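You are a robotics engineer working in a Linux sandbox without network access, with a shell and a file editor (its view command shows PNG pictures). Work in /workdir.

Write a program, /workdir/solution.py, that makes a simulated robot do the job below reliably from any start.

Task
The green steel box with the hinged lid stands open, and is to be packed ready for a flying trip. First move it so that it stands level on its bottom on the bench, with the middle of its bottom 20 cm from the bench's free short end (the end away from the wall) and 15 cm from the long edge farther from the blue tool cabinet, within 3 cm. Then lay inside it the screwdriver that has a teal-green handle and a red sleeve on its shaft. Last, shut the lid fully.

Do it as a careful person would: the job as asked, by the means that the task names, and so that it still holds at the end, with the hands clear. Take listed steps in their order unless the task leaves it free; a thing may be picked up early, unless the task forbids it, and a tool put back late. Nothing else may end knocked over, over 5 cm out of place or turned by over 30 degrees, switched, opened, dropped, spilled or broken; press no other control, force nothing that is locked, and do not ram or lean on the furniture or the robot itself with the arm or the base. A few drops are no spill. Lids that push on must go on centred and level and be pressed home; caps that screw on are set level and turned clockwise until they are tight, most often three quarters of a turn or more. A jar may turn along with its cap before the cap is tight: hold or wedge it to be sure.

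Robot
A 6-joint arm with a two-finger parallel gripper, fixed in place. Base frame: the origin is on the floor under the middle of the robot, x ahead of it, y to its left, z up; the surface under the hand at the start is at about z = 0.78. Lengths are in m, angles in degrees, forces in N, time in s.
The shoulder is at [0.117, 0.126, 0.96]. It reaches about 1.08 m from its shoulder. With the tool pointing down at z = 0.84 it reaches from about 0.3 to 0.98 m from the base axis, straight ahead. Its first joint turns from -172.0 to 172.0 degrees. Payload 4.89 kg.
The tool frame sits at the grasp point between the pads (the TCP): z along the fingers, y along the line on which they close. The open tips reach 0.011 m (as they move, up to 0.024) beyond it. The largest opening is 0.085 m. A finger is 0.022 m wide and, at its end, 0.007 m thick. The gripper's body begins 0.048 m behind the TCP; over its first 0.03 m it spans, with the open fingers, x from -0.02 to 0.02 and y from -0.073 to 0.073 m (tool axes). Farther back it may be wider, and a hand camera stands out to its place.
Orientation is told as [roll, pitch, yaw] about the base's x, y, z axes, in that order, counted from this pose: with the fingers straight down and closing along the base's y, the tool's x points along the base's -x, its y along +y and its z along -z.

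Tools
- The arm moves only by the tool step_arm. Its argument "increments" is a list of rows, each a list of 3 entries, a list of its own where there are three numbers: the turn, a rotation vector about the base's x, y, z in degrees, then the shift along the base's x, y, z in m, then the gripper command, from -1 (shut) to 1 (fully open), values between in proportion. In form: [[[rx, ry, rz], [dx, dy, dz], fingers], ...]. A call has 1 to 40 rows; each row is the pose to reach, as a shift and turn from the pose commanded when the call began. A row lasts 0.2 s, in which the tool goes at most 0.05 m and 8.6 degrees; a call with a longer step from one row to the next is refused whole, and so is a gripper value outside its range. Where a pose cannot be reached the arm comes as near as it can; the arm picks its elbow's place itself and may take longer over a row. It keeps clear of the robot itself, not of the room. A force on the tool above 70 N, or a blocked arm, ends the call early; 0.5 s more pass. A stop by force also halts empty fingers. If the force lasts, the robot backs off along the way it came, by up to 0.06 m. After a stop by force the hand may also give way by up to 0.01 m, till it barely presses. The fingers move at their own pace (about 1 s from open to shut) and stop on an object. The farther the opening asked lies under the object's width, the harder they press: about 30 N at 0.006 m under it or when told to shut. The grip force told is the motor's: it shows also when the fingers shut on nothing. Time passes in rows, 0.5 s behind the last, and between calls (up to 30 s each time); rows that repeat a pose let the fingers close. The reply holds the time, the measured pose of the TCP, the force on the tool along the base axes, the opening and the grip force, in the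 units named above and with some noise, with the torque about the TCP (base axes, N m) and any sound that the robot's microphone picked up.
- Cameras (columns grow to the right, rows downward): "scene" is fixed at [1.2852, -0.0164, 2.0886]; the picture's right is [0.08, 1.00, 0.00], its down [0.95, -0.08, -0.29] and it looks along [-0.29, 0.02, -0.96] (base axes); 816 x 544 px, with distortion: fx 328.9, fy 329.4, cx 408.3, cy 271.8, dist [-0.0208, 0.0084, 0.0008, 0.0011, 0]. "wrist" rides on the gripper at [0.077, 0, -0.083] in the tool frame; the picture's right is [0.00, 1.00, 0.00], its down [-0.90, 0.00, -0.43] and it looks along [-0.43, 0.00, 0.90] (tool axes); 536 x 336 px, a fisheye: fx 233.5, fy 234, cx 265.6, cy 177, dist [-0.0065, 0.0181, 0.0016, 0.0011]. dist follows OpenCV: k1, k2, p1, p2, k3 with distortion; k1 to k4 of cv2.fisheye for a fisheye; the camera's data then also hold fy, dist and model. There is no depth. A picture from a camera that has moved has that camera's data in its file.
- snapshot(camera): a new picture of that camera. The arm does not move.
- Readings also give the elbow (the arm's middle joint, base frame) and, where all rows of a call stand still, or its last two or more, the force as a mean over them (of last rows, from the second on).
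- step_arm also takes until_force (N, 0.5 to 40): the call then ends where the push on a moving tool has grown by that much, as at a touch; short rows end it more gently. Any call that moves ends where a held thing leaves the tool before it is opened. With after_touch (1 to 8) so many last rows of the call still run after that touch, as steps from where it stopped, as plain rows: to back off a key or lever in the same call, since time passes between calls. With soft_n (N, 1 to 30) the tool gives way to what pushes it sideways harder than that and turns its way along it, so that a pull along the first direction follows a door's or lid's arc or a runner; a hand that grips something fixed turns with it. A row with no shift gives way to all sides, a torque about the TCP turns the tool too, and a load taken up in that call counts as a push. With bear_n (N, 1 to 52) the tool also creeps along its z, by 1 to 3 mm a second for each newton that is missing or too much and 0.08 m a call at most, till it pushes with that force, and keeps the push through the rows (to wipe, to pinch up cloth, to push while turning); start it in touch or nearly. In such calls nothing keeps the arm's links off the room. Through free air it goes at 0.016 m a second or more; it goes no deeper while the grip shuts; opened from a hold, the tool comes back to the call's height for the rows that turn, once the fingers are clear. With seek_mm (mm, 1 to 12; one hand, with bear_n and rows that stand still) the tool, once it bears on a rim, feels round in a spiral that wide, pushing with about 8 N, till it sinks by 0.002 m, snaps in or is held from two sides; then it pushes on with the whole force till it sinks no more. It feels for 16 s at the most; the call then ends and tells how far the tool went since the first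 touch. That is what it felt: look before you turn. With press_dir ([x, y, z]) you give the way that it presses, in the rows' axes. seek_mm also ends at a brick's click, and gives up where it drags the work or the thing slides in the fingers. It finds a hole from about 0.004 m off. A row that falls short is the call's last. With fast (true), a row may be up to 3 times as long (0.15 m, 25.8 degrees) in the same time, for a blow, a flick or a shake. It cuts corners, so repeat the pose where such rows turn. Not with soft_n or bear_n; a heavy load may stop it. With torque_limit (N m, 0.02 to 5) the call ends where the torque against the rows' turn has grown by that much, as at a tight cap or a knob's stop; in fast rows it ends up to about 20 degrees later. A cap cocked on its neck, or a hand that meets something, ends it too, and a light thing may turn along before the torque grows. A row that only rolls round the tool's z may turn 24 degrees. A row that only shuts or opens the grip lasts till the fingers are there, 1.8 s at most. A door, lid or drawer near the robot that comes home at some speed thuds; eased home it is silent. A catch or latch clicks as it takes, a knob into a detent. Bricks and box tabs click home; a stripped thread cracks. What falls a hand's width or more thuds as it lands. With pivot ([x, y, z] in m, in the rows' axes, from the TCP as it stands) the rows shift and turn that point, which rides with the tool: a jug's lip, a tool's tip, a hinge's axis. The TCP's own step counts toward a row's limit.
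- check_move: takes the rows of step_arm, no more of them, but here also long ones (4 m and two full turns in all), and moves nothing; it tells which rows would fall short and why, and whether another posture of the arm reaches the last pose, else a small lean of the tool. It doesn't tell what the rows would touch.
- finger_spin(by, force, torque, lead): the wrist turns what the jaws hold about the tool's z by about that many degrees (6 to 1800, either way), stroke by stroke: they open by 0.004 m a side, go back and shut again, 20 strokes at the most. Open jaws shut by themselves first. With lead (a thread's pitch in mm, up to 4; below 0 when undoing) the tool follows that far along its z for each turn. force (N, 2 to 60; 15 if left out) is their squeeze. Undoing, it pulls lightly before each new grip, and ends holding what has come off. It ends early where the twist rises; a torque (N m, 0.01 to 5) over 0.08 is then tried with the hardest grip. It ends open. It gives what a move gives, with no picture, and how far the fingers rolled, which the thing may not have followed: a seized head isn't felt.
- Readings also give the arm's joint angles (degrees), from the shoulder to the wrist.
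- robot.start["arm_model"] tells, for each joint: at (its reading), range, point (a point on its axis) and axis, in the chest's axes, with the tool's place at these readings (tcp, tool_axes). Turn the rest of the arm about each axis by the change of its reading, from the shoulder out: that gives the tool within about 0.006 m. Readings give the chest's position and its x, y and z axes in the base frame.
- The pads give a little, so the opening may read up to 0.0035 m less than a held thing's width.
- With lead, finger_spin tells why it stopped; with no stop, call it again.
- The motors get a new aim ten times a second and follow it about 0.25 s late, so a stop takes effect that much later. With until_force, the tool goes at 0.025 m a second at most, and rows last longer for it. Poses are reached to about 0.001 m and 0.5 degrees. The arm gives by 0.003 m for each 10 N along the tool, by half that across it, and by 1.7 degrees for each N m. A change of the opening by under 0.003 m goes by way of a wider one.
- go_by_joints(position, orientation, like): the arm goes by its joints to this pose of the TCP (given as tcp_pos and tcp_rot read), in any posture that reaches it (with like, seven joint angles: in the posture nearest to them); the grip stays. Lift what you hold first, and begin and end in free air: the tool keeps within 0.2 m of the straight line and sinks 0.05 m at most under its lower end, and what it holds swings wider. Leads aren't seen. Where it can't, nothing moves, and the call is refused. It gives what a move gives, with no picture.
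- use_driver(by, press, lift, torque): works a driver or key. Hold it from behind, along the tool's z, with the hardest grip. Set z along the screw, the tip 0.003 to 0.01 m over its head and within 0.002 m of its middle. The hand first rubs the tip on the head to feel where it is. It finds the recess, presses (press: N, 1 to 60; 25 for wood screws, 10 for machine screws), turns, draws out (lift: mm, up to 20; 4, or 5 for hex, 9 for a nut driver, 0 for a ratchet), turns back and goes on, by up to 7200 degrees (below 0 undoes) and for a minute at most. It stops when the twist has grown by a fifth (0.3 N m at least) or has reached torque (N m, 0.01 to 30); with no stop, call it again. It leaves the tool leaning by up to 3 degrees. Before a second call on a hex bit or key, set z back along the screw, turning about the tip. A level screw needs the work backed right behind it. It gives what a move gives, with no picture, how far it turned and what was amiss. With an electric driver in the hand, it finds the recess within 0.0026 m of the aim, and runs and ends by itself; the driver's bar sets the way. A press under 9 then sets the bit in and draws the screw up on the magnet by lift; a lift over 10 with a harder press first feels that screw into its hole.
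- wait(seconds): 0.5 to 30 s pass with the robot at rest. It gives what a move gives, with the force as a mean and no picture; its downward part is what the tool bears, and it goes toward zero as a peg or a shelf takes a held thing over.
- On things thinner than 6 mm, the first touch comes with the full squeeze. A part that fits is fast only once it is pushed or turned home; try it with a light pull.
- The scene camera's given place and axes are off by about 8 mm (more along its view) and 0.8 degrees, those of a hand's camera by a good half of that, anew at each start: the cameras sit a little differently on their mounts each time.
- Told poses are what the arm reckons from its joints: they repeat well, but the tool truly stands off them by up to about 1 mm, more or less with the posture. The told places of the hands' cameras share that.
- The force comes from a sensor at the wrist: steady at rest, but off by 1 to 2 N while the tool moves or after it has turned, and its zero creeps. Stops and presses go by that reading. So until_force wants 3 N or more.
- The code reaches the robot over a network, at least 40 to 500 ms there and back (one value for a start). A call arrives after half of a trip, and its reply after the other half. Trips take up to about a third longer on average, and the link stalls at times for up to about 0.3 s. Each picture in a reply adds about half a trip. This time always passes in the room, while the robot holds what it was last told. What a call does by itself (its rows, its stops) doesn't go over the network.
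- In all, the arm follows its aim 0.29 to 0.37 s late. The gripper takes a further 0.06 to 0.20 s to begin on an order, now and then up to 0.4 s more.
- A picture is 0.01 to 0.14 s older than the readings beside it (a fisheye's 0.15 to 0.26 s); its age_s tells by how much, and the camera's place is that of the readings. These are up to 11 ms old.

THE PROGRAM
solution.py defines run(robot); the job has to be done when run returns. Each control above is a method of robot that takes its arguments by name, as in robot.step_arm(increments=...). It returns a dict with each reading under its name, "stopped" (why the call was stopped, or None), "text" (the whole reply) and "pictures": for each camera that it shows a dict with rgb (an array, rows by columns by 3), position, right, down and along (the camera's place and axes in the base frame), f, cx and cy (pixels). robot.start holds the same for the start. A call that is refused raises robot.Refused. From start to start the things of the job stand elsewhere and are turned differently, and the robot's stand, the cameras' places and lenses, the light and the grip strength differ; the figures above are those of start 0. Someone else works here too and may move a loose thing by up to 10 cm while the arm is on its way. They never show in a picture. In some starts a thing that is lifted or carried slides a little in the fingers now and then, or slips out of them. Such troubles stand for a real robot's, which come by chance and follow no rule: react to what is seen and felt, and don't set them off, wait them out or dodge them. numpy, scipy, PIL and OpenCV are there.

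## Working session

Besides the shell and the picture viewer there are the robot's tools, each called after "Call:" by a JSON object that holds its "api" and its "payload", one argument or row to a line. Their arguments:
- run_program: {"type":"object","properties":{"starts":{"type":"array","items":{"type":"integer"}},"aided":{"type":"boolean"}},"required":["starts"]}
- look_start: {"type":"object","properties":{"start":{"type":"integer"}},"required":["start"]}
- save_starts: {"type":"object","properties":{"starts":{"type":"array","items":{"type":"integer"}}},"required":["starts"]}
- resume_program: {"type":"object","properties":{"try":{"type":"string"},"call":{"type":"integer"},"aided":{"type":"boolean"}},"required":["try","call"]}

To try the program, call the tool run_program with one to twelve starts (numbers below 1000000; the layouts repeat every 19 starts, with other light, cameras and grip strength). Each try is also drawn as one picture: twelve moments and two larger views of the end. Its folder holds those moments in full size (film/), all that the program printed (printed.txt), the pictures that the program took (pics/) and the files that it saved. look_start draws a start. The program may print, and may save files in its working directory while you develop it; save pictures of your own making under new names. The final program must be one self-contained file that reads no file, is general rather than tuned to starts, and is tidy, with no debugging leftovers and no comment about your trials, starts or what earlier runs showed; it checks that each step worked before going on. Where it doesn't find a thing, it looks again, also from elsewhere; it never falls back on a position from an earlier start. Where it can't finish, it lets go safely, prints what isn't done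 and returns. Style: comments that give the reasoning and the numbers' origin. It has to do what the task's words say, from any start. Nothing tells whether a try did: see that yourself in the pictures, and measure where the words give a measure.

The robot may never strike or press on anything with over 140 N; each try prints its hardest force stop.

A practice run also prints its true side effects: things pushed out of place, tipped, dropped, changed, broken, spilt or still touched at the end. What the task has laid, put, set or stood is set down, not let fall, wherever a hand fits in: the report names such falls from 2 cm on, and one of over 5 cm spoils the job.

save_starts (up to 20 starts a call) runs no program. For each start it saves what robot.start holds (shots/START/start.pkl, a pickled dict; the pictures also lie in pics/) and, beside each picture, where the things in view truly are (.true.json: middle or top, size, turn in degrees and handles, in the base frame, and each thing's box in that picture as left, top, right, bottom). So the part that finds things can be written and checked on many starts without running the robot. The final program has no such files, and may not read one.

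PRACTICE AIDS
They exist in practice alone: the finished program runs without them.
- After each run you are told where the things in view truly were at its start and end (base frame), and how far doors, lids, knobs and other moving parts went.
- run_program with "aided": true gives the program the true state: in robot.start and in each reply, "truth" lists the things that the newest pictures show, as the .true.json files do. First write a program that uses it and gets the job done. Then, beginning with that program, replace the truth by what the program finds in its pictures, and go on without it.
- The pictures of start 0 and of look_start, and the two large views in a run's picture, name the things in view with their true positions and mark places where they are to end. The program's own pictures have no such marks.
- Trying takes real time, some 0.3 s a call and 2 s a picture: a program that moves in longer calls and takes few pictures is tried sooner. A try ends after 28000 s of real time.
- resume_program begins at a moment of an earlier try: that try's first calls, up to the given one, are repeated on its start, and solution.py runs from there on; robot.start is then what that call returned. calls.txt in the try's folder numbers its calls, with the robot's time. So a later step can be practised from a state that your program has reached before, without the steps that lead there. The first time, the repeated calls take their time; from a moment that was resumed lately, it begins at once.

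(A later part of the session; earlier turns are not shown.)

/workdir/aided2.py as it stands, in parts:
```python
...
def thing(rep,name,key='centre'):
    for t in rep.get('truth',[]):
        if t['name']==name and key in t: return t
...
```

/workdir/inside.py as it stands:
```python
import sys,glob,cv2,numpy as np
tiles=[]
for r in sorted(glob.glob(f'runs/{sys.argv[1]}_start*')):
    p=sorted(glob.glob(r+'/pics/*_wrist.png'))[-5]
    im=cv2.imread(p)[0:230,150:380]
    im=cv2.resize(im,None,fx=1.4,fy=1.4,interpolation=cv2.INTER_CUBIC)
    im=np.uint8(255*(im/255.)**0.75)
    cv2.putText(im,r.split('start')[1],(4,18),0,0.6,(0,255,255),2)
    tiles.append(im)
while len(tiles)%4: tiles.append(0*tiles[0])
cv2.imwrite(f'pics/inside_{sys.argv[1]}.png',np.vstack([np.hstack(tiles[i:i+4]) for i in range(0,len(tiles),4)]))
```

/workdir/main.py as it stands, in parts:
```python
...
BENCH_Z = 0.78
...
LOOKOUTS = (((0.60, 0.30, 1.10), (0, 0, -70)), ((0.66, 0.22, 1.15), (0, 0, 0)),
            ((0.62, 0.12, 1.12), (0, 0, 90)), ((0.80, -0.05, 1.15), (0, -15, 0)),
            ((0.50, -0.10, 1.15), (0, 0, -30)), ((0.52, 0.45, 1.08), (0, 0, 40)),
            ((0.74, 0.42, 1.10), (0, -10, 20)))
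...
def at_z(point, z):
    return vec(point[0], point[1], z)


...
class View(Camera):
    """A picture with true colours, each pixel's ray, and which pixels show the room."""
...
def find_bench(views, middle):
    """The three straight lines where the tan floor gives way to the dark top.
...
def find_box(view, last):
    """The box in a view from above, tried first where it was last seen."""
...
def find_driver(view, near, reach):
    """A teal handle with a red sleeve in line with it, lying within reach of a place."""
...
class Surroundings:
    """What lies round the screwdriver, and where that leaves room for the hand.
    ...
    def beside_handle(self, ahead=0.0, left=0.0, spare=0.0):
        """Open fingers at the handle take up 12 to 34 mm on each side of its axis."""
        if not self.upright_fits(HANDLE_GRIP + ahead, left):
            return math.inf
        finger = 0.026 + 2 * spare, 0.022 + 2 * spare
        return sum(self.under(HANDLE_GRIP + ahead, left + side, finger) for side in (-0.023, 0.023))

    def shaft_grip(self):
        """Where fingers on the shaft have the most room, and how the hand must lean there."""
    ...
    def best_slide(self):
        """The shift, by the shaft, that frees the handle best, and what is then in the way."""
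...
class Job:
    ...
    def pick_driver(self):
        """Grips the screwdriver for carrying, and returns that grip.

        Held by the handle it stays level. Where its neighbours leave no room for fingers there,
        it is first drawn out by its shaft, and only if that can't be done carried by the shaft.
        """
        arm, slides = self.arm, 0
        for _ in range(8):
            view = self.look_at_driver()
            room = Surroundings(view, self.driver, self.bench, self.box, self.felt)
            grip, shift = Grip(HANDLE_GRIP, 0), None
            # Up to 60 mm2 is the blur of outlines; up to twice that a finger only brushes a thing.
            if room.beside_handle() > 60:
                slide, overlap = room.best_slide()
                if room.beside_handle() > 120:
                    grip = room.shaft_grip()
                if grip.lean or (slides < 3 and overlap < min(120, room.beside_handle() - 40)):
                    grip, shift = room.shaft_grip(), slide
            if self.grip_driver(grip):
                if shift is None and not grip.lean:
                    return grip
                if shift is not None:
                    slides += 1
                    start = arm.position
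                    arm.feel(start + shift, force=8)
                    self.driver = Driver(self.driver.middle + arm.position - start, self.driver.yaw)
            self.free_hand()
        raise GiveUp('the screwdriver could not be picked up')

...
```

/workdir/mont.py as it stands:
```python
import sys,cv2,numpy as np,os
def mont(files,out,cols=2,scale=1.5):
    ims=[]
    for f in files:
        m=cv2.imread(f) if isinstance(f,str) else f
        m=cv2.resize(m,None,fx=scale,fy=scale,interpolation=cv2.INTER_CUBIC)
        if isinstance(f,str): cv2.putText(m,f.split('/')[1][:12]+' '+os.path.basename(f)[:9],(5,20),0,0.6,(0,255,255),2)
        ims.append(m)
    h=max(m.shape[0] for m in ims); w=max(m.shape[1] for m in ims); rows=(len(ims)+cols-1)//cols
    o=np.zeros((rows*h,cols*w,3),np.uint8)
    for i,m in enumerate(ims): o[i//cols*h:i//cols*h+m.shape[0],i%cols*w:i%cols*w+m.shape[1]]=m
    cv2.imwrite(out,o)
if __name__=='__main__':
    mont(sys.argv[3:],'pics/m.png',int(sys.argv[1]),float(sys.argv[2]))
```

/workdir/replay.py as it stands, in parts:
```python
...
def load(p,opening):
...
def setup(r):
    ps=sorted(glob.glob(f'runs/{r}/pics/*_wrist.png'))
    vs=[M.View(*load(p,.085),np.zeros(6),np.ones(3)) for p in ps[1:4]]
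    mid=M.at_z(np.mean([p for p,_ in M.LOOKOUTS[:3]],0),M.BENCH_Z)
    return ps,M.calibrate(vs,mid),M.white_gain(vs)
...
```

Call:
{"api": "run_program", "payload": {
  "starts": [38000,38001,38002,38003,38004,38005,38006,38007,38008,38009],
  "aided": false
}}

```text
start 38000: the program ran to its end; ended at 216 s after 109 calls; force stops 0; side effects: none; picture: runs/031_start38000/film.png
truly, at the start (base frame, m): steel battery box middle [0.732, -0.074, 0.817], turned 0.0 degrees; bare bench edge top [1.08, -0.075, 0.78], turned 180.0 degrees; teal screwdriver middle [0.602, 0.462, 0.791], turned 77.0 degrees; steel battery box top [0.732, -0.074, 0.783], turned 0.0 degrees; battery box lid middle [0.732, 0.019, 0.927], turned to 105.0 degrees (shut 0.0, open 105.0); steel tweezers middle [0.621, 0.322, 0.782], turned -174.0 degrees; striped hex driver middle [0.616, 0.381, 0.787], turned -82.0 degrees; red screwdriver middle [0.687, 0.25, 0.792], turned -95.0 degrees; grey nut driver middle [0.562, 0.424, 0.792], turned -102.0 degrees; blue screwdriver middle [0.515, 0.433, 0.792], turned -109.0 degrees; black hex driver middle [0.63, 0.419, 0.787], turned 105.0 degrees; 200 mm cable tie middle [0.682, 0.407, 0.796], turned 97.0 degrees; grey shrink tube middle [0.677, 0.385, 0.784], turned 102.0 degrees
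truly, at the end (base frame, m): steel battery box middle [0.658, -0.041, 0.817], turned -179.0 degrees; bare bench edge top [1.08, -0.075, 0.78], turned 180.0 degrees; battery box lid middle [0.657, -0.039, 0.859], turned to -0.0 degrees (shut 0.0, open 105.0); orange left-turning propeller middle [0.9, 0.125, 0.783], turned -81.0 degrees
truly, parts that move: battery box lid turns from 0 (shut) to 105 (open) degrees: 105 at the start, -0 to 105 on the way, -0 at the end; roll stick turns from 0 (shut) to 22 (open) degrees: -0 at the start, -0 to -0 on the way, -0 at the end; transmitter model wheel turns from 0 (shut) to 360 (open) degrees: -0 at the start, -0 to -0 on the way, -0 at the end; pitch stick turns from 0 (shut) to 24 (open) degrees: -0.1 at the start, -0.1 to -0.1 on the way, -0.1 at the end; transmitter select key slides from 0 (shut) to 1 (open) mm: -0 at the start, -0 to -0 on the way, -0 at the end; front right motor turns from 0 (shut) to 360 (open) degrees: -0 at the start, -0 to -0 on the way, -0 at the end
Done: the box stands 7 mm from its place, with the screwdriver inside and the lid shut.

start 38001: the program ran to its end; ended at 220 s after 119 calls; force stops 0; side effects: none; picture: runs/031_start38001/film.png
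truly, at the start (base frame, m): steel battery box middle [0.759, -0.05, 0.817], turned 0.0 degrees; bare bench edge top [0.98, -0.075, 0.78], turned -180.0 degrees; teal screwdriver middle [0.502, 0.462, 0.791], turned 77.0 degrees; steel battery box top [0.759, -0.05, 0.783], turned 0.0 degrees; battery box lid middle [0.759, 0.043, 0.927], turned to 105.0 degrees (shut 0.0, open 105.0); blue screwdriver middle [0.415, 0.433, 0.792], turned -109.0 degrees; grey nut driver middle [0.462, 0.424, 0.792], turned -102.0 degrees; striped hex driver middle [0.516, 0.381, 0.787], turned -82.0 degrees; steel tweezers middle [0.521, 0.322, 0.782], turned -174.0 degrees; black hex driver middle [0.53, 0.419, 0.787], turned 105.0 degrees; 200 mm cable tie middle [0.582, 0.408, 0.796], turned 97.0 degrees; orange precision screwdriver middle [0.56, 0.419, 0.787], turned -92.0 degrees; grey shrink tube middle [0.577, 0.386, 0.784], turned 102.0 degrees; red screwdriver middle [0.587, 0.251, 0.792], turned -95.0 degrees
truly, at the end (base frame, m): steel battery box middle [0.56, -0.047, 0.817], turned -179.0 degrees; bare bench edge top [0.98, -0.075, 0.78], turned -180.0 degrees; battery box lid middle [0.56, -0.045, 0.859], turned to -0.0 degrees (shut 0.0, open 105.0); orange left-turning propeller middle [0.8, 0.126, 0.783], turned -81.0 degrees
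truly, parts that move: battery box lid turns from 0 (shut) to 105 (open) degrees: 105 at the start, -0 to 105 on the way, -0 at the end; roll stick turns from 0 (shut) to 22 (open) degrees: -0 at the start, -0 to -0 on the way, -0 at the end; transmitter model wheel turns from 0 (shut) to 360 (open) degrees: -0 at the start, -0 to -0 on the way, -0 at the end; pitch stick turns from 0 (shut) to 24 (open) degrees: -0.1 at the start, -0.1 to -0.1 on the way, -0.1 at the end; transmitter select key slides from 0 (shut) to 1 (open) mm: -0 at the start, -0 to -0 on the way, -0 at the end; transmitter back key slides from 0 (shut) to 1 (open) mm: -0 at the start, -0 to -0 on the way, -0 at the end; transmitter cal key slides from 0 (shut) to 1 (open) mm: -0 at the start, -0 to -0 on the way, -0 at the end; front right motor turns from 0 (shut) to 360 (open) degrees: -0 at the start, -0 to -0 on the way, -0 at the end
Looking again: the box is no longer where it was.
Done: the box stands 3 mm from its place, with the screwdriver inside and the lid shut.

start 38002: the program ran to its end; ended at 202 s after 100 calls; force stops 0; side effects: none; picture: runs/031_start38002/film.png
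truly, at the start (base frame, m): steel battery box middle [0.778, -0.021, 0.817], turned 0.0 degrees; bare bench edge top [1.03, -0.075, 0.78], turned 180.0 degrees; teal screwdriver middle [0.552, 0.462, 0.791], turned 77.0 degrees; steel battery box top [0.778, -0.021, 0.783], turned 0.0 degrees; battery box lid middle [0.778, 0.072, 0.927], turned to 105.0 degrees (shut 0.0, open 105.0)
truly, at the end (base frame, m): steel battery box middle [0.608, -0.044, 0.817], turned -179.0 degrees; bare bench edge top [1.03, -0.075, 0.78], turned 180.0 degrees; battery box lid middle [0.608, -0.042, 0.859], turned to -0.0 degrees (shut 0.0, open 105.0); orange left-turning propeller middle [0.85, 0.125, 0.783], turned -81.0 degrees
truly, parts that move: battery box lid turns from 0 (shut) to 105 (open) degrees: 105 at the start, -0 to 105 on the way, -0 at the end; roll stick turns from 0 (shut) to 22 (open) degrees: -0 at the start, -0 to -0 on the way, -0 at the end; transmitter model wheel turns from 0 (shut) to 360 (open) degrees: -0 at the start, -0 to -0 on the way, -0 at the end; pitch stick turns from 0 (shut) to 24 (open) degrees: -0.1 at the start, -0.1 to -0.1 on the way, -0.1 at the end; transmitter select key slides from 0 (shut) to 1 (open) mm: -0 at the start, -0 to -0 on the way, -0 at the end; throttle stick turns from -24 (shut) to 24 (open) degrees: -24 at the start, -24 to -24 on the way, -24 at the end; transmitter back key slides from 0 (shut) to 1 (open) mm: -0 at the start, -0 to -0 on the way, -0 at the end; front right motor turns from 0 (shut) to 360 (open) degrees: -0 at the start, -0 to -0 on the way, -0 at the end
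Done: the box stands 3 mm from its place, with the screwdriver inside and the lid shut.

start 38003: the program ran to its end; ended at 238 s after 117 calls; force stops 0; side effects: none; picture: runs/031_start38003/film.png
truly, at the start (base frame, m): steel battery box middle [1.073, -0.061, 0.817], turned 0.0 degrees; bare bench edge top [1.03, -0.075, 0.78], turned 180.0 degrees; teal screwdriver middle [0.552, 0.462, 0.791], turned 77.0 degrees; steel battery box top [1.073, -0.061, 0.783], turned 0.0 degrees; battery box lid middle [1.073, 0.032, 0.927], turned to 105.0 degrees (shut 0.0, open 105.0)
truly, at the end (base frame, m): steel battery box middle [0.612, -0.046, 0.817], turned -179.0 degrees; bare bench edge top [1.03, -0.075, 0.78], turned 180.0 degrees; battery box lid middle [0.612, -0.043, 0.859], turned to -0.0 degrees (shut 0.0, open 105.0); orange left-turning propeller middle [0.85, 0.125, 0.783], turned -81.0 degrees
truly, parts that move: battery box lid turns from 0 (shut) to 105 (open) degrees: 105 at the start, -0 to 105 on the way, -0 at the end; roll stick turns from 0 (shut) to 22 (open) degrees: -0 at the start, -0 to -0 on the way, -0 at the end; transmitter model wheel turns from 0 (shut) to 360 (open) degrees: -0 at the start, -0 to -0 on the way, -0 at the end; pitch stick turns from 0 (shut) to 24 (open) degrees: -0.1 at the start, -0.1 to -0.1 on the way, -0.1 at the end; transmitter select key slides from 0 (shut) to 1 (open) mm: -0 at the start, -0 to -0 on the way, -0 at the end; beeper switch turns from -16 (shut) to 16 (open) degrees: -16 at the start, -16 to -16 on the way, -16 at the end; front right motor turns from 0 (shut) to 360 (open) degrees: -0 at the start, -0 to -0 on the way, -0 at the end
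Done: the box stands 4 mm from its place, with the screwdriver inside and the lid shut.

start 38004: the program ran to its end; ended at 252 s after 119 calls; force stops 0; side effects: none; picture: runs/031_start38004/film.png
truly, at the start (base frame, m): steel battery box middle [0.905, -0.096, 0.817], turned 0.0 degrees; bare bench edge top [1.03, -0.025, 0.78], turned 180.0 degrees; teal screwdriver middle [0.552, 0.512, 0.791], turned 77.0 degrees; steel battery box top [0.905, -0.096, 0.783], turned 0.0 degrees; battery box lid middle [0.905, -0.003, 0.927], turned to 105.0 degrees (shut 0.0, open 105.0); red screwdriver middle [0.637, 0.3, 0.792], turned -95.0 degrees; steel tweezers middle [0.571, 0.372, 0.782], turned -174.0 degrees; white parts tray middle [0.726, 0.326, 0.797], turned -178.0 degrees; orange left-turning propeller middle [0.85, 0.175, 0.783], turned -81.0 degrees
truly, at the end (base frame, m): steel battery box middle [0.611, 0.006, 0.817], turned -179.0 degrees; bare bench edge top [1.03, -0.025, 0.78], turned 180.0 degrees; battery box lid middle [0.61, 0.009, 0.859], turned to -0.0 degrees (shut 0.0, open 105.0); orange left-turning propeller middle [0.85, 0.175, 0.783], turned -81.0 degrees
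truly, parts that move: battery box lid turns from 0 (shut) to 105 (open) degrees: 105 at the start, -0 to 105 on the way, -0 at the end; transmitter model wheel turns from 0 (shut) to 360 (open) degrees: -0 at the start, -0 to -0 on the way, -0 at the end; roll stick turns from 0 (shut) to 22 (open) degrees: -0 at the start, -0 to -0 on the way, -0 at the end; pitch stick turns from 0 (shut) to 24 (open) degrees: -0.1 at the start, -0.1 to -0.1 on the way, -0.1 at the end; transmitter select key slides from 0 (shut) to 1 (open) mm: -0 at the start, -0 to -0 on the way, -0 at the end; beeper switch turns from -16 (shut) to 16 (open) degrees: -16 at the start, -16 to -16 on the way, -16 at the end; front right motor turns from 0 (shut) to 360 (open) degrees: -0 at the start, -0 to -0 on the way, -0 at the end
Looking again: the box is no longer where it was.
Done: the box stands 6 mm from its place, with the screwdriver inside and the lid shut.

start 38005: the program ran to its end; ended at 197 s after 106 calls; force stops 0; side effects: none; picture: runs/031_start38005/film.png
truly, at the start (base frame, m): steel battery box middle [0.906, -0.102, 0.817], turned 0.0 degrees; teal screwdriver middle [0.502, 0.462, 0.791], turned 77.0 degrees; steel battery box top [0.906, -0.102, 0.783], turned 0.0 degrees; battery box lid middle [0.906, -0.009, 0.927], turned to 105.0 degrees (shut 0.0, open 105.0)
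truly, at the end (base frame, m): steel battery box middle [0.556, -0.049, 0.817], turned -179.0 degrees; bare bench edge top [0.98, -0.075, 0.78], turned 180.0 degrees; battery box lid middle [0.556, -0.046, 0.859], turned to -0.0 degrees (shut 0.0, open 105.0); orange left-turning propeller middle [0.8, 0.125, 0.783], turned -81.0 degrees
truly, parts that move: battery box lid turns from 0 (shut) to 105 (open) degrees: 105 at the start, -0 to 105 on the way, -0 at the end; beeper switch turns from -16 (shut) to 16 (open) degrees: -16 at the start, -16 to -16 on the way, -16 at the end; roll stick turns from 0 (shut) to 22 (open) degrees: -0 at the start, -0 to -0 on the way, -0 at the end; transmitter model wheel turns from 0 (shut) to 360 (open) degrees: -0 at the start, -0 to -0 on the way, -0 at the end; pitch stick turns from 0 (shut) to 24 (open) degrees: -0.1 at the start, -0.1 to -0.1 on the way, -0.1 at the end; transmitter select key slides from 0 (shut) to 1 (open) mm: -0 at the start, -0 to -0 on the way, -0 at the end; arm switch turns from -16 (shut) to 16 (open) degrees: -16 at the start, -16 to -16 on the way, -16 at the end; transmitter back key slides from 0 (shut) to 1 (open) mm: -0 at the start, -0 to -0 on the way, -0 at the end
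Done: the box stands 3 mm from its place, with the screwdriver inside and the lid shut.

start 38006: the program ran to its end; ended at 255 s after 134 calls; force stops 0; side effects: none; picture: runs/031_start38006/film.png
truly, at the start (base frame, m): steel battery box middle [0.949, -0.067, 0.817], turned 0.0 degrees; bare bench edge top [1.03, -0.075, 0.78], turned 180.0 degrees; teal screwdriver middle [0.552, 0.462, 0.791], turned 77.0 degrees; steel battery box top [0.949, -0.067, 0.783], turned 0.0 degrees; battery box lid middle [0.949, 0.026, 0.927], turned to 105.0 degrees (shut 0.0, open 105.0)
truly, at the end (base frame, m): steel battery box middle [0.608, -0.047, 0.817], turned -179.0 degrees; bare bench edge top [1.03, -0.075, 0.78], turned 180.0 degrees; battery box lid middle [0.608, -0.045, 0.859], turned to -0.0 degrees (shut 0.0, open 105.0); orange left-turning propeller middle [0.85, 0.126, 0.783], turned -81.0 degrees
truly, parts that move: battery box lid turns from 0 (shut) to 105 (open) degrees: 105 at the start, -0 to 105 on the way, -0 at the end; beeper switch turns from -16 (shut) to 16 (open) degrees: -16 at the start, -16 to -16 on the way, -16 at the end; roll stick turns from 0 (shut) to 22 (open) degrees: -0 at the start, -0 to -0 on the way, -0 at the end; transmitter model wheel turns from 0 (shut) to 360 (open) degrees: -0 at the start, -0 to -0 on the way, -0 at the end; pitch stick turns from 0 (shut) to 24 (open) degrees: -0.1 at the start, -0.1 to -0.1 on the way, -0.1 at the end; transmitter select key slides from 0 (shut) to 1 (open) mm: -0 at the start, -0 to -0 on the way, -0 at the end; arm switch turns from -16 (shut) to 16 (open) degrees: -16 at the start, -16 to -16 on the way, -16 at the end; front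 right motor turns from 0 (shut) to 360 (open) degrees: -0 at the start, -0 to -0 on the way, -0 at the end
Looking again: the box is no longer where it was.
Done: the box stands 3 mm from its place, with the screwdriver inside and the lid shut.

start 38007: the program ran to its end; ended at 228 s after 130 calls; force stops 0; side effects: none; picture: runs/031_start38007/film.png
truly, at the start (base frame, m): steel battery box middle [0.728, -0.026, 0.817], turned 0.0 degrees; bare bench edge top [1.08, -0.075, 0.78], turned 180.0 degrees; teal screwdriver middle [0.602, 0.462, 0.791], turned 77.0 degrees; steel battery box top [0.728, -0.026, 0.783], turned 0.0 degrees; battery box lid middle [0.728, 0.067, 0.927], turned to 105.0 degrees (shut 0.0, open 105.0); blue screwdriver middle [0.515, 0.433, 0.792], turned -109.0 degrees; grey nut driver middle [0.562, 0.424, 0.792], turned -102.0 degrees; striped hex driver middle [0.616, 0.381, 0.787], turned -82.0 degrees; black hex driver middle [0.63, 0.419, 0.787], turned 105.0 degrees; steel tweezers middle [0.621, 0.322, 0.782], turned -174.0 degrees; orange precision screwdriver middle [0.66, 0.419, 0.787], turned -92.0 degrees; 200 mm cable tie middle [0.682, 0.407, 0.796], turned 97.0 degrees; 150 mm cable tie middle [0.676, 0.428, 0.783], turned -77.0 degrees; grey shrink tube middle [0.677, 0.385, 0.784], turned 102.0 degrees; 200 mm cable tie middle [0.684, 0.437, 0.784], turned -78.0 degrees; 200 mm cable tie middle [0.692, 0.445, 0.784], turned -79.0 degrees
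truly, at the end (base frame, m): steel battery box middle [0.659, -0.042, 0.817], turned -180.0 degrees; bare bench edge top [1.08, -0.075, 0.78], turned 180.0 degrees; battery box lid middle [0.659, -0.04, 0.859], turned to -0.0 degrees (shut 0.0, open 105.0); orange left-turning propeller middle [0.9, 0.125, 0.783], turned -81.0 degrees
truly, parts that move: battery box lid turns from 0 (shut) to 105 (open) degrees: 105 at the start, -0 to 105 on the way, -0 at the end; roll stick turns from 0 (shut) to 22 (open) degrees: -0 at the start, -0 to -0 on the way, -0 at the end; transmitter model wheel turns from 0 (shut) to 360 (open) degrees: -0 at the start, -0 to -0 on the way, -0 at the end; pitch stick turns from 0 (shut) to 24 (open) degrees: -0.1 at the start, -0.1 to -0.1 on the way, -0.1 at the end; front right motor turns from 0 (shut) to 360 (open) degrees: -0 at the start, -0 to -0 on the way, -0 at the end
Looking again: a move was cut short (stopped in row 7: the held thing left the tool; the commanded pose is now the measured one).
Done: the box stands 6 mm from its place, with the screwdriver inside and the lid shut.

start 38008: the program ran to its end; ended at 230 s after 122 calls; force stops 0; side effects: none; picture: runs/031_start38008/film.png
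truly, at the start (base frame, m): steel battery box middle [0.631, -0.129, 0.817], turned 0.0 degrees; bare bench edge top [0.98, -0.075, 0.78], turned 180.0 degrees; teal screwdriver middle [0.502, 0.462, 0.791], turned 77.0 degrees; steel battery box top [0.631, -0.129, 0.783], turned 0.0 degrees; battery box lid middle [0.631, -0.036, 0.927], turned to 105.0 degrees (shut 0.0, open 105.0); blue screwdriver middle [0.415, 0.433, 0.792], turned -109.0 degrees; grey nut driver middle [0.462, 0.424, 0.792], turned -102.0 degrees; striped hex driver middle [0.516, 0.381, 0.787], turned -82.0 degrees; steel tweezers middle [0.521, 0.322, 0.782], turned -174.0 degrees; black hex driver middle [0.53, 0.419, 0.787], turned 105.0 degrees; 200 mm cable tie middle [0.582, 0.407, 0.796], turned 97.0 degrees; orange precision screwdriver middle [0.56, 0.419, 0.787], turned -92.0 degrees; grey shrink tube middle [0.577, 0.385, 0.784], turned 102.0 degrees; red screwdriver middle [0.587, 0.251, 0.792], turned -95.0 degrees; 150 mm cable tie middle [0.576, 0.428, 0.783], turned -77.0 degrees; clear shrink tube middle [0.545, 0.489, 0.781], turned 98.0 degrees
truly, at the end (base frame, m): steel battery box middle [0.56, -0.054, 0.817], turned -178.0 degrees; bare bench edge top [0.98, -0.075, 0.78], turned 180.0 degrees; battery box lid middle [0.56, -0.052, 0.859], turned to -0.0 degrees (shut 0.0, open 105.0); orange left-turning propeller middle [0.8, 0.125, 0.783], turned -81.0 degrees
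truly, parts that move: battery box lid turns from 0 (shut) to 105 (open) degrees: 105 at the start, -0 to 105 on the way, -0 at the end; roll stick turns from 0 (shut) to 22 (open) degrees: -0 at the start, -0 to -0 on the way, -0 at the end; transmitter model wheel turns from 0 (shut) to 360 (open) degrees: -0 at the start, -0 to -0 on the way, -0 at the end; pitch stick turns from 0 (shut) to 24 (open) degrees: -0.1 at the start, -0.1 to -0.1 on the way, -0.1 at the end; transmitter select key slides from 0 (shut) to 1 (open) mm: -0 at the start, -0 to -0 on the way, -0 at the end; transmitter back key slides from 0 (shut) to 1 (open) mm: -0 at the start, -0 to -0 on the way, -0 at the end; transmitter cal key slides from 0 (shut) to 1 (open) mm: -0 at the start, -0 to -0 on the way, -0 at the end; front right motor turns from 0 (shut) to 360 (open) degrees: -0 at the start, -0 to -0 on the way, -0 at the end
Looking again: the box is no longer where it was.
Done: the box stands 1 mm from its place, with the screwdriver inside and the lid shut.

start 38009: the program ran to its end; ended at 534 s after 245 calls; force stops 0; side effects: none; picture: runs/031_start38009/film.png
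truly, at the start (base frame, m): steel battery box middle [1.037, -0.125, 0.817], turned 0.0 degrees; bare bench edge top [1.03, -0.125, 0.78], turned 180.0 degrees; teal screwdriver middle [0.552, 0.412, 0.791], turned 77.0 degrees; steel battery box top [1.037, -0.125, 0.783], turned 0.0 degrees; battery box lid middle [1.037, -0.032, 0.927], turned to 105.0 degrees (shut 0.0, open 105.0); red screwdriver middle [0.637, 0.2, 0.792], turned -95.0 degrees
truly, at the end (base frame, m): steel battery box middle [0.61, -0.088, 0.817], turned -179.0 degrees; bare bench edge top [1.03, -0.125, 0.78], turned 180.0 degrees; battery box lid middle [0.61, -0.086, 0.859], turned to -0.0 degrees (shut 0.0, open 105.0); orange left-turning propeller middle [0.85, 0.075, 0.783], turned -81.0 degrees
truly, parts that move: battery box lid turns from 0 (shut) to 105 (open) degrees: 105 at the start, -0 to 105 on the way, -0 at the end; roll stick turns from 0 (shut) to 22 (open) degrees: -0 at the start, -0 to -0 on the way, -0 at the end; transmitter model wheel turns from 0 (shut) to 360 (open) degrees: -0 at the start, -0 to -0 on the way, -0 at the end; pitch stick turns from 0 (shut) to 24 (open) degrees: -0.1 at the start, -0.1 to -0.1 on the way, -0.1 at the end; beeper switch turns from -16 (shut) to 16 (open) degrees: -16 at the start, -16 to -16 on the way, -16 at the end; transmitter select key slides from 0 (shut) to 1 (open) mm: -0 at the start, -0 to -0 on the way, -0 at the end; front right motor turns from 0 (shut) to 360 (open) degrees: -0 at the start, -0 to -0 on the way, -0 at the end
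Looking again: a move was cut short (stopped in row 10: the held thing left the tool; the commanded pose is now the measured one).
Looking again: the screwdriver slipped out of the fingers.
Done: the box stands 8 mm from its place, with the screwdriver inside and the lid shut.
```

```bash
cd /workdir && python3 inside.py 031; python3 - <<'E'
import math,glob,json,numpy as np
d={38000:((.658,-.041),(1.08,-.075)),38001:((.56,-.047),(.98,-.075)),38002:((.608,-.044),(1.03,-.075)),38003:((.612,-.046),(1.03,-.075)),38004:((.611,.006),(1.03,-.025)),38005:((.556,-.049),(.98,-.075)),38006:((.608,-.047),(1.03,-.075)),38007:((.659,-.042),(1.08,-.075)),38008:((.56,-.054),(.98,-.075)),38009:((.61,-.088),(1.03,-.125))}
print({k:round(1000*math.hypot(b[0]-e[0]+.42,b[1]-e[1]-.025),1) for k,(b,e) in d.items()})
for r in (38001,38004,38006,38008):
    print(r,' '.join(f"{p[-14:-11]}:{np.round(json.load(open(p))['position'],2).tolist()}" for p in sorted(glob.glob(f'runs/031_start{r}/pics/*_wrist.json'))[4:12]))
for r in (38007,38009):
    print(r,' '.join(f"{p[-14:-11]}:{np.round(json.load(open(p))['position'],2).tolist()}" for p in sorted(glob.glob(f'runs/031_start{r}/pics/*_wrist.json'))[7:]).replace(', ',','))
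E
```

```text
{38000: 9.2, 38001: 3.0, 38002: 6.3, 38003: 4.5, 38004: 6.1, 38005: 4.1, 38006: 3.6, 38007: 8.1, 38008: 4.0, 38009: 12.0}
38001 015:[0.73, 0.0, 1.2] 022:[0.66, -0.11, 0.98] 028:[0.71, -0.05, 1.2] 032:[0.62, -0.05, 1.2] 038:[0.55, -0.08, 0.98] 042:[0.55, -0.08, 0.92] 066:[0.51, -0.05, 1.2] 069:[0.48, 0.2, 1.2]
38004 015:[0.75, -0.05, 1.19] 022:[0.8, -0.15, 0.98] 028:[0.75, -0.09, 1.19] 032:[0.75, -0.08, 1.18] 039:[0.9, -0.16, 0.98] 043:[0.9, -0.16, 0.92] 068:[0.56, 0.0, 1.2] 071:[0.53, 0.26, 1.2]
38006 015:[0.75, -0.04, 1.19] 022:[0.85, -0.12, 0.98] 028:[0.75, -0.07, 1.19] 032:[0.74, -0.08, 1.18] 039:[0.84, -0.1, 0.94] 048:[0.75, -0.07, 1.19] 055:[0.79, -0.14, 0.98] 059:[0.79, -0.14, 0.92]
38008 015:[0.6, -0.06, 1.2] 018:[0.58, -0.13, 1.2] 025:[0.53, -0.19, 0.98] 031:[0.58, -0.13, 1.2] 035:[0.67, -0.11, 1.2] 042:[0.62, -0.18, 0.98] 046:[0.62, -0.18, 0.92] 071:[0.51, -0.05, 1.2]
38007 046:[0.61,-0.05,1.2] 050:[0.58,0.21,1.2] 054:[0.59,0.42,1.04] 059:[0.6,0.44,0.93] 063:[0.6,0.44,0.89] 073:[0.61,0.52,1.04] 078:[0.6,0.45,0.94] 082:[0.6,0.45,0.89] 097:[0.61,-0.04,1.2] 100:[0.6,0.26,1.2] 104:[0.57,0.18,1.04] 109:[0.57,0.11,0.93] 112:[0.57,0.11,0.89] 122:[0.55,0.1,0.92] 133:[0.61,-0.04,1.2] 138:[0.58,-0.35,1.06] 141:[0.58,-0.29,1.03] 144:[0.58,-0.26,1.01] 157:[0.61,-0.04,1.2]
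38009 037:[0.75,-0.12,1.19] 044:[0.81,-0.18,0.98] 048:[0.81,-0.18,0.92] 070:[0.56,-0.1,1.2] 074:[0.53,0.16,1.2] 078:[0.54,0.37,1.04] 083:[0.55,0.39,0.94] 087:[0.55,0.39,0.89] 096:[0.56,0.47,1.04] 101:[0.54,0.4,0.93] 105:[0.54,0.4,0.89] 119:[0.56,-0.09,1.2] 122:[0.54,0.21,1.2] 126:[0.53,0.37,1.04] 130:[0.55,0.4,0.93] 134:[0.55,0.4,0.89] 143:[0.56,0.46,1.04] 148:[0.54,0.4,0.93] 151:[0.54,0.4,0.89] 160:[0.49,0.05,0.92] 169:[0.56,-0.09,1.2] 172:[0.55,0.21,1.2] 177:[0.55,0.06,1.15] 183:[0.59,0.12,0.92] 186:[0.59,0.1,0.88] 197:[0.51,0.06,1.15] 203:[0.55,0.13,0.92] 206:[0.55,0.1,0.88] 217:[0.48,0.04,1.15] 223:[0.53,0.11,0.92] 226:[0.52,0.09,0.88] 237:[0.45,0.05,1.15] 243:[0.39,0.07,0.93] 246:[0.39,0.06,0.89] 254:[0.5,0.06,0.92] 265:[0.56,-0.09,1.2] 270:[0.53,-0.4,1.06] 273:[0.53,-0.34,1.03] 276:[0.53,-0.31,1.01] 288:[0.56,-0.09,1.2]
```

View /workdir/pics/inside_031.png

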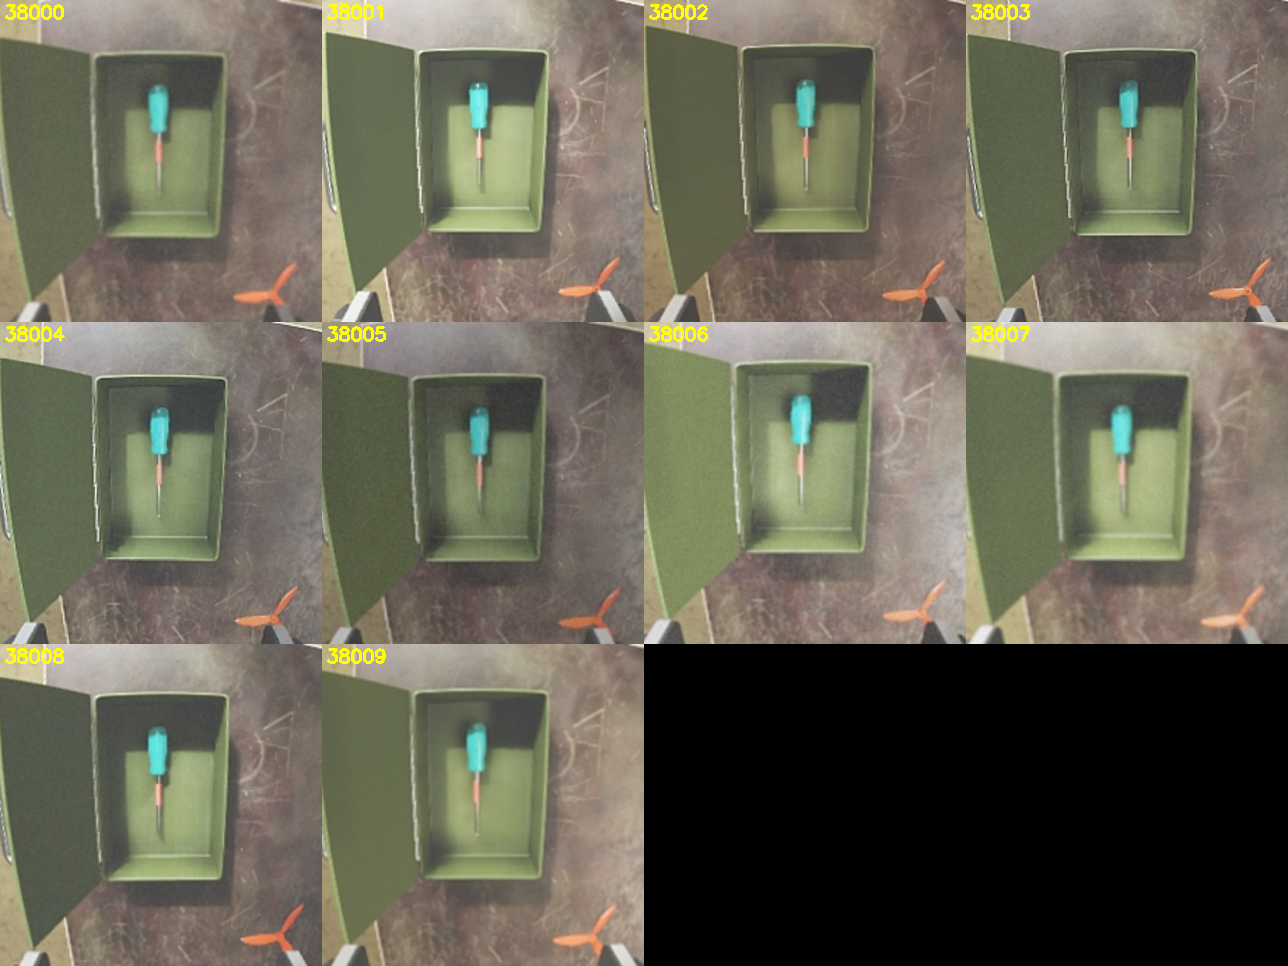

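View /workdir/runs/031_start38009/film.png

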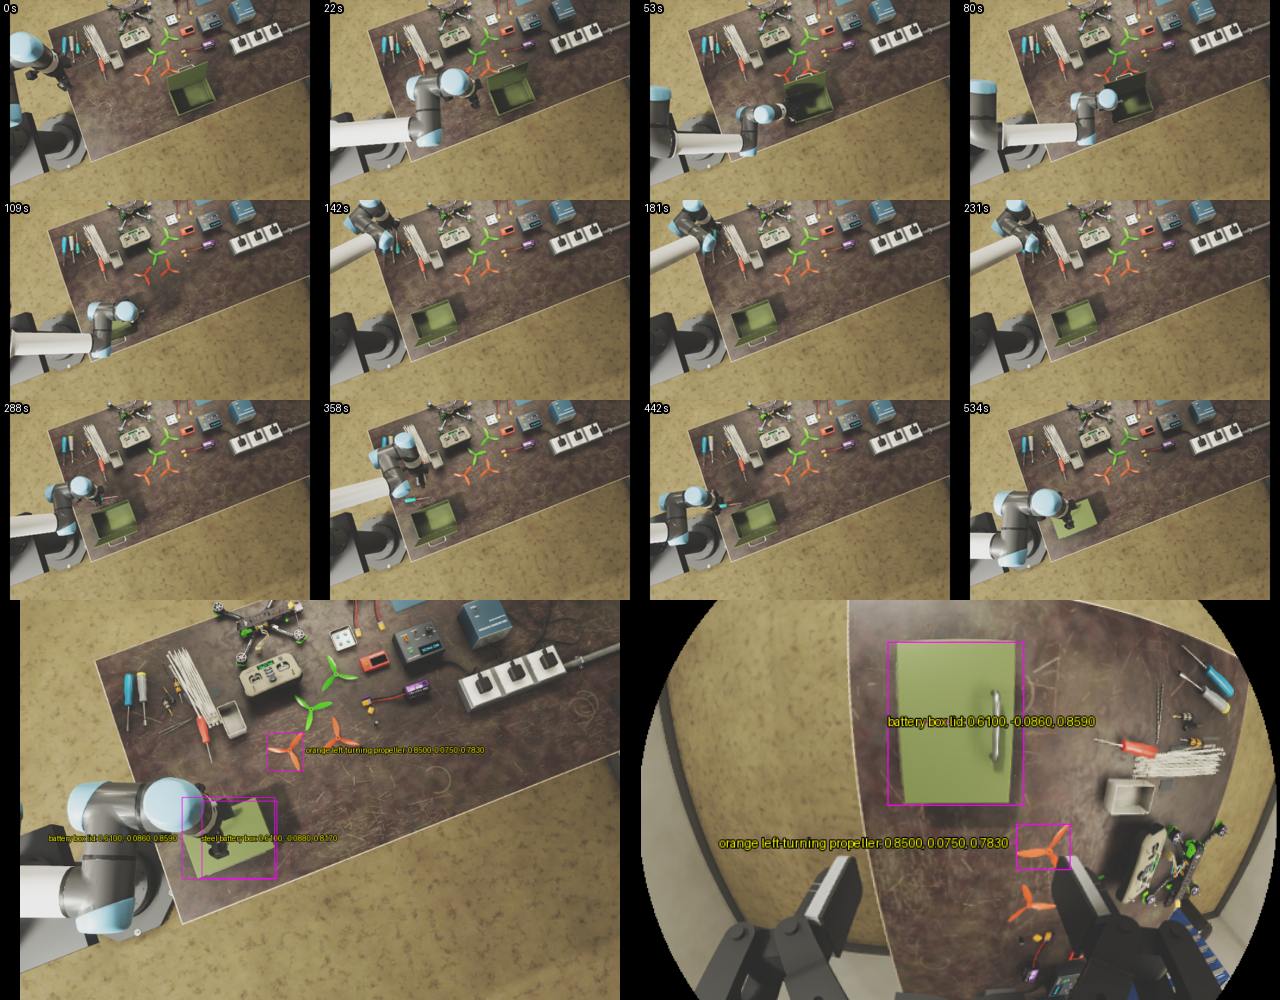

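```bash
cd /workdir && cat > t19.py <<'E'
import replay as R, main as M, numpy as np, cv2, glob
ps,mount,gain=R.setup('031_start38009')
V=lambda n,o=.085: M.View(*R.load(f'runs/031_start38009/pics/{n:03d}_wrist.png',o),mount,gain)
vs=[M.View(*R.load(p,.085),mount,gain) for p in ps[1:4]]
bench=M.find_bench(vs,M.at_z(np.mean([p for p,_ in M.LOOKOUTS[:3]],0),M.BENCH_Z))
box=M.find_box(V(169),None); print(np.round(box,3))
ims=[]
for n in (177,197,217,237):
    v=V(n); d=M.find_driver(v,v.readings['tcp_pos'],0.2)
    room=M.Surroundings(v,d,bench,box,[])
    sl,ov=room.best_slide()
    print(n,np.round(d.middle,3),d.yaw,'beside',room.beside_handle(),room.shaft_grip(),'slide',np.round(sl,3),round(ov,1))
    ims.append(np.vstack([cv2.resize(v.picture['rgb'][:,100:436,::-1],(300,300)),cv2.resize(cv2.cvtColor(np.uint8(np.clip(room.things,0,1)*255),8),(300,300))]))
cv2.imwrite('pics/m.png',np.hstack(ims))
E
python3 t19.py
```

```text
[ 6.09000e-01 -8.90000e-02  1.79723e+02  1.06025e+02]
177 [0.593 0.045 0.791] -13.5 beside 129.0 Grip(at=0.058, lean=-28) slide [-0.039  0.009  0.   ] 0.0
197 [0.552 0.055 0.791] -13.5 beside 78.0 Grip(at=0.058, lean=-28) slide [-0.025 -0.02   0.   ] 0.0
217 [0.528 0.033 0.791] -13.5 beside 115.0 Grip(at=0.058, lean=-28) slide [-0.029  0.007  0.   ] 0.0
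237 [0.499 0.04  0.791] -13.5 beside 15.0 Grip(at=0.058, lean=-28) slide [ 0.006 -0.017  0.   ] 0.0
```

View /workdir/pics/m.png

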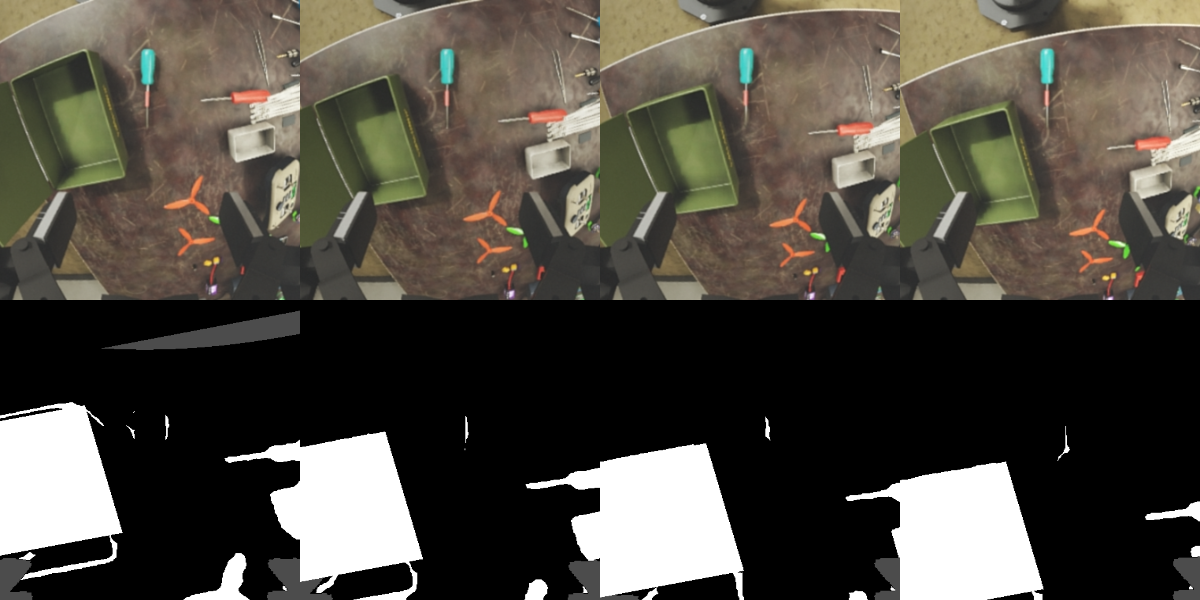

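```bash
cd /workdir && python3 - <<'E'
s=open('main.py').read()
a=s[s.index("            # Up to 60 mm2 is the blur"):s.index("                    grip, shift = room.shaft_grip(), slide")]
b='''            # An overlap of up to 48 pixels, 60 mm2 from close by, is the blur of outlines; up to
            # twice that a finger only brushes a thing.
            blur = 48 * (1000 * (view.origin[2] - BENCH_Z) / view.focal[0]) ** 2
            in_way = room.beside_handle()
            if in_way > blur:
                slide, overlap = room.best_slide()
                if in_way > 2 * blur:
                    grip = room.shaft_grip()
                if grip.lean or (slides < 3 and overlap < min(2 * blur, in_way - 40)):
'''
open('main.py','w').write(s.replace(a,b))
E
diff main_v6.py main.py; cat > h_shaft.py <<'E'

Surroundings.beside_handle = lambda self, ahead=0.0, left=0.0, spare=0.0: 900.0
E
cat main.py dev_tail.py h_shaft.py > solution.py; awk '$2>283 && $2<305' runs/031_start38009/calls.txt | tr '\n' ';'
```

```text
980,981c980,984
<             # Up to 60 mm2 is the blur of outlines; up to twice that a finger only brushes a thing.
<             if room.beside_handle() > 60:
---
>             # An overlap of up to 48 pixels, 60 mm2 from close by, is the blur of outlines; up to
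>             # twice that a finger only brushes a thing.
>             blur = 48 * (1000 * (view.origin[2] - BENCH_Z) / view.focal[0]) ** 2
>             in_way = room.beside_handle()
>             if in_way > blur:
983c986
<                 if room.beside_handle() > 120:
---
>                 if in_way > 2 * blur:
985c988
<                 if grip.lean or (slides < 3 and overlap < min(120, room.beside_handle() - 40)):
---
>                 if grip.lean or (slides < 3 and overlap < min(2 * blur, in_way - 40)):
130 284.5 s wait;131 286.0 s wait;132 287.7 s step_arm;133 289.5 s step_arm;134 291.6 s step_arm;135 293.8 s step_arm;136 295.3 s wait;137 295.8 s snapshot;138 298.8 s step_arm;139 300.2 s wait;140 300.7 s snapshot;141 303.2 s step_arm;142 304.6 s step_arm;
```

Call:
{"api": "run_program", "payload": {
  "starts": [1003],
  "aided": true
}}

```text
start 1003: the program ran to its end; ended at 164 s after 89 calls; force stops 0; side effects: none; picture: runs/032_start1003/film.png
truly, at the start (base frame, m): steel battery box middle [0.782, -0.063, 0.817], turned 0.0 degrees; bare bench edge top [1.03, -0.025, 0.78], turned -180.0 degrees; teal screwdriver middle [0.552, 0.512, 0.791], turned 77.0 degrees; steel battery box top [0.782, -0.063, 0.783], turned 0.0 degrees; battery box lid middle [0.782, 0.03, 0.927], turned to 105.0 degrees (shut 0.0, open 105.0)
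truly, at the end (base frame, m): steel battery box middle [0.61, 0.004, 0.817], turned -179.0 degrees; bare bench edge top [1.03, -0.025, 0.78], turned -180.0 degrees; battery box lid middle [0.61, 0.007, 0.859], turned to -0.0 degrees (shut 0.0, open 105.0); orange left-turning propeller middle [0.85, 0.176, 0.783], turned -81.0 degrees
truly, parts that move: battery box lid turns from 0 (shut) to 105 (open) degrees: 105 at the start, -0 to 105 on the way, -0 at the end; transmitter model wheel turns from 0 (shut) to 360 (open) degrees: -0 at the start, -0 to -0 on the way, -0 at the end; roll stick turns from 0 (shut) to 22 (open) degrees: -0 at the start, -0 to -0 on the way, -0 at the end; pitch stick turns from 0 (shut) to 24 (open) degrees: -0.1 at the start, -0.1 to -0.1 on the way, -0.1 at the end; transmitter select key slides from 0 (shut) to 1 (open) mm: -0 at the start, -0 to -0 on the way, -0 at the end; beeper switch turns from -16 (shut) to 16 (open) degrees: -16 at the start, -16 to -16 on the way, -16 at the end
Done: the box stands 4 mm from its place, with the screwdriver inside and the lid shut.
```

```bash
cd /workdir && grep -nE "grip_driver|pack_driver|lay_down|leave_driver|check_held" runs/032_start1003/moves.txt | cut -c1-175 | tail -14; python3 mont.py 3 0.75 $(ls runs/032_start1003/pics/*_wrist.png | tail -7 | head -3); cp main.py solution.py; cp main.py main_v7.py
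```

```text
34:['grip_driver', 'go'] 80.9 [0.5647, 0.5688, 0.9604] [0.0, 0.3, 76.3] [-6.2, -6.9, -3.1] 0.0187  []
35:['grip_driver', 'feel'] 86.0 [0.5656, 0.5686, 0.8514] [-0.1, -0.2, 76.8] [0.3, 0.0, 0.5] 0.0187  []
37:['grip_driver', 'feel'] 91.0 [0.5645, 0.5676, 0.806] [-0.1, -0.1, 76.3] [0.0, 0.0, -0.4] 0.0187  []
39:['grip_driver', 'fingers'] 93.5 [0.5645, 0.5676, 0.8061] [-0.1, -0.1, 76.3] [0.2, -0.2, -0.4] 0.0036  []
40:['grip_driver', 'settle'] 94.5 [0.5645, 0.5676, 0.8061] [-0.1, -0.1, 76.3] [-0.2, 0.2, -0.6] 0.0036  []
41:['pack_driver', 'go'] 98.3 [0.5639, 0.568, 0.8763] [-0.1, -0.2, 76.3] [0.4, -0.4, -1.7] 0.0036  []
42:['check_held', 'settle'] 99.3 [0.5639, 0.568, 0.876] [-0.1, -0.2, 76.3] [-0.1, -0.3, -1.3] 0.0036  []
43:['pack_driver', 'go'] 102.4 [0.5399, 0.343, 0.8763] [0.1, -0.1, 76.3] [0.0, -0.2, -0.7] 0.0036  []
44:['pack_driver', 'go'] 105.4 [0.6664, 0.147, 0.8768] [-0.1, -0.2, 0.3] [2.1, 3.4, 0.3] 0.0036  []
46:['check_held', 'settle'] 107.7 [0.6665, 0.1471, 0.8766] [0.1, 0.1, 0.3] [2.2, 3.2, 0.4] 0.0036  []
47:['pack_driver', 'go'] 110.6 [0.6648, 0.0011, 0.8896] [0.1, 0.1, 0.3] [2.8, 3.0, 0.8] 0.0036  []
48:['lay_down', 'feel'] 114.0 [0.665, 0.0016, 0.8236] [0.1, 0.1, 0.3] [-0.4, 0.1, -0.8] 0.0036  []
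49:['lay_down', 'feel'] 116.7 [0.6662, 0.0011, 0.8099] [0.0, 0.0, 0.3] [-0.7, -0.1, 2.1] 0.0036  []
50:['leave_driver', 'fingers'] 117.9 [0.6675, 0.0005, 0.81] [-0.1, -0.6, 0.7] [0.0, 0.0, 0.0] 0.0139  []
```

View /workdir/pics/m.png

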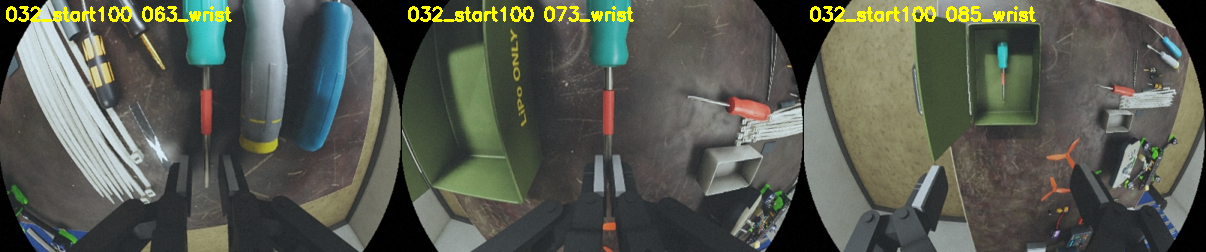

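Call:
{"api": "resume_program", "payload": {
  "try": "031_start38009",
  "call": 136,
  "aided": false
}}

```text
start 38009: the program ran to its end; ended at 574 s after 136 calls; force stops 0; side effects: none; picture: runs/033_start38009/film.png
truly, at the start (base frame, m): steel battery box middle [1.037, -0.125, 0.817], turned 0.0 degrees; bare bench edge top [1.03, -0.125, 0.78], turned 180.0 degrees; teal screwdriver middle [0.552, 0.412, 0.791], turned 77.0 degrees; steel battery box top [1.037, -0.125, 0.783], turned 0.0 degrees; battery box lid middle [1.037, -0.032, 0.927], turned to 105.0 degrees (shut 0.0, open 105.0); red screwdriver middle [0.637, 0.2, 0.792], turned -95.0 degrees
truly, at the end (base frame, m): steel battery box middle [0.609, -0.089, 0.817], turned -179.0 degrees; bare bench edge top [1.03, -0.125, 0.78], turned 180.0 degrees; battery box lid middle [0.609, -0.087, 0.859], turned to -0.0 degrees (shut 0.0, open 105.0); orange left-turning propeller middle [0.85, 0.075, 0.783], turned -81.0 degrees
truly, parts that move: battery box lid turns from 0 (shut) to 105 (open) degrees: 105 at the start, -0 to 105 on the way, -0 at the end; roll stick turns from 0 (shut) to 22 (open) degrees: -0 at the start, -0 to -0 on the way, -0 at the end; transmitter model wheel turns from 0 (shut) to 360 (open) degrees: -0 at the start, -0 to -0 on the way, -0 at the end; pitch stick turns from 0 (shut) to 24 (open) degrees: -0.1 at the start, -0.1 to -0.1 on the way, -0.1 at the end; transmitter select key slides from 0 (shut) to 1 (open) mm: -0 at the start, -0 to -0 on the way, -0 at the end; front right motor turns from 0 (shut) to 360 (open) degrees: -0 at the start, -0 to -0 on the way, -0 at the end
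Looking again: the screwdriver slipped out of the fingers.
Done: the box stands 6 mm from its place, with the screwdriver inside and the lid shut.
```

```bash
cd /workdir && cmp main.py solution.py && awk 'length>100' solution.py; python3 - <<'E'
import glob,json,numpy as np
print(' '.join(f"{np.round(json.load(open(p))['position'],2).tolist()}" for p in sorted(glob.glob('runs/033_start38009/pics/*_wrist.json'))[4:]).replace(', ',','))
E
```

```text
[0.56,-0.09,1.2] [0.56,-0.02,1.2] [0.55,0.06,1.15] [0.59,0.12,0.92] [0.59,0.1,0.88] [0.5,0.07,1.15] [0.44,0.08,0.94] [0.44,0.09,0.89] [0.5,0.06,0.92] [0.56,-0.09,1.2] [0.53,-0.02,1.2] [0.56,0.04,1.15] [0.59,0.04,0.93] [0.59,0.04,0.89] [0.56,0.05,1.15] [0.49,0.04,0.93] [0.5,0.04,0.89] [0.5,0.05,0.92] [0.56,-0.09,1.2] [0.53,-0.39,1.06] [0.53,-0.34,1.03] [0.53,-0.31,1.01] [0.56,-0.09,1.2]
```

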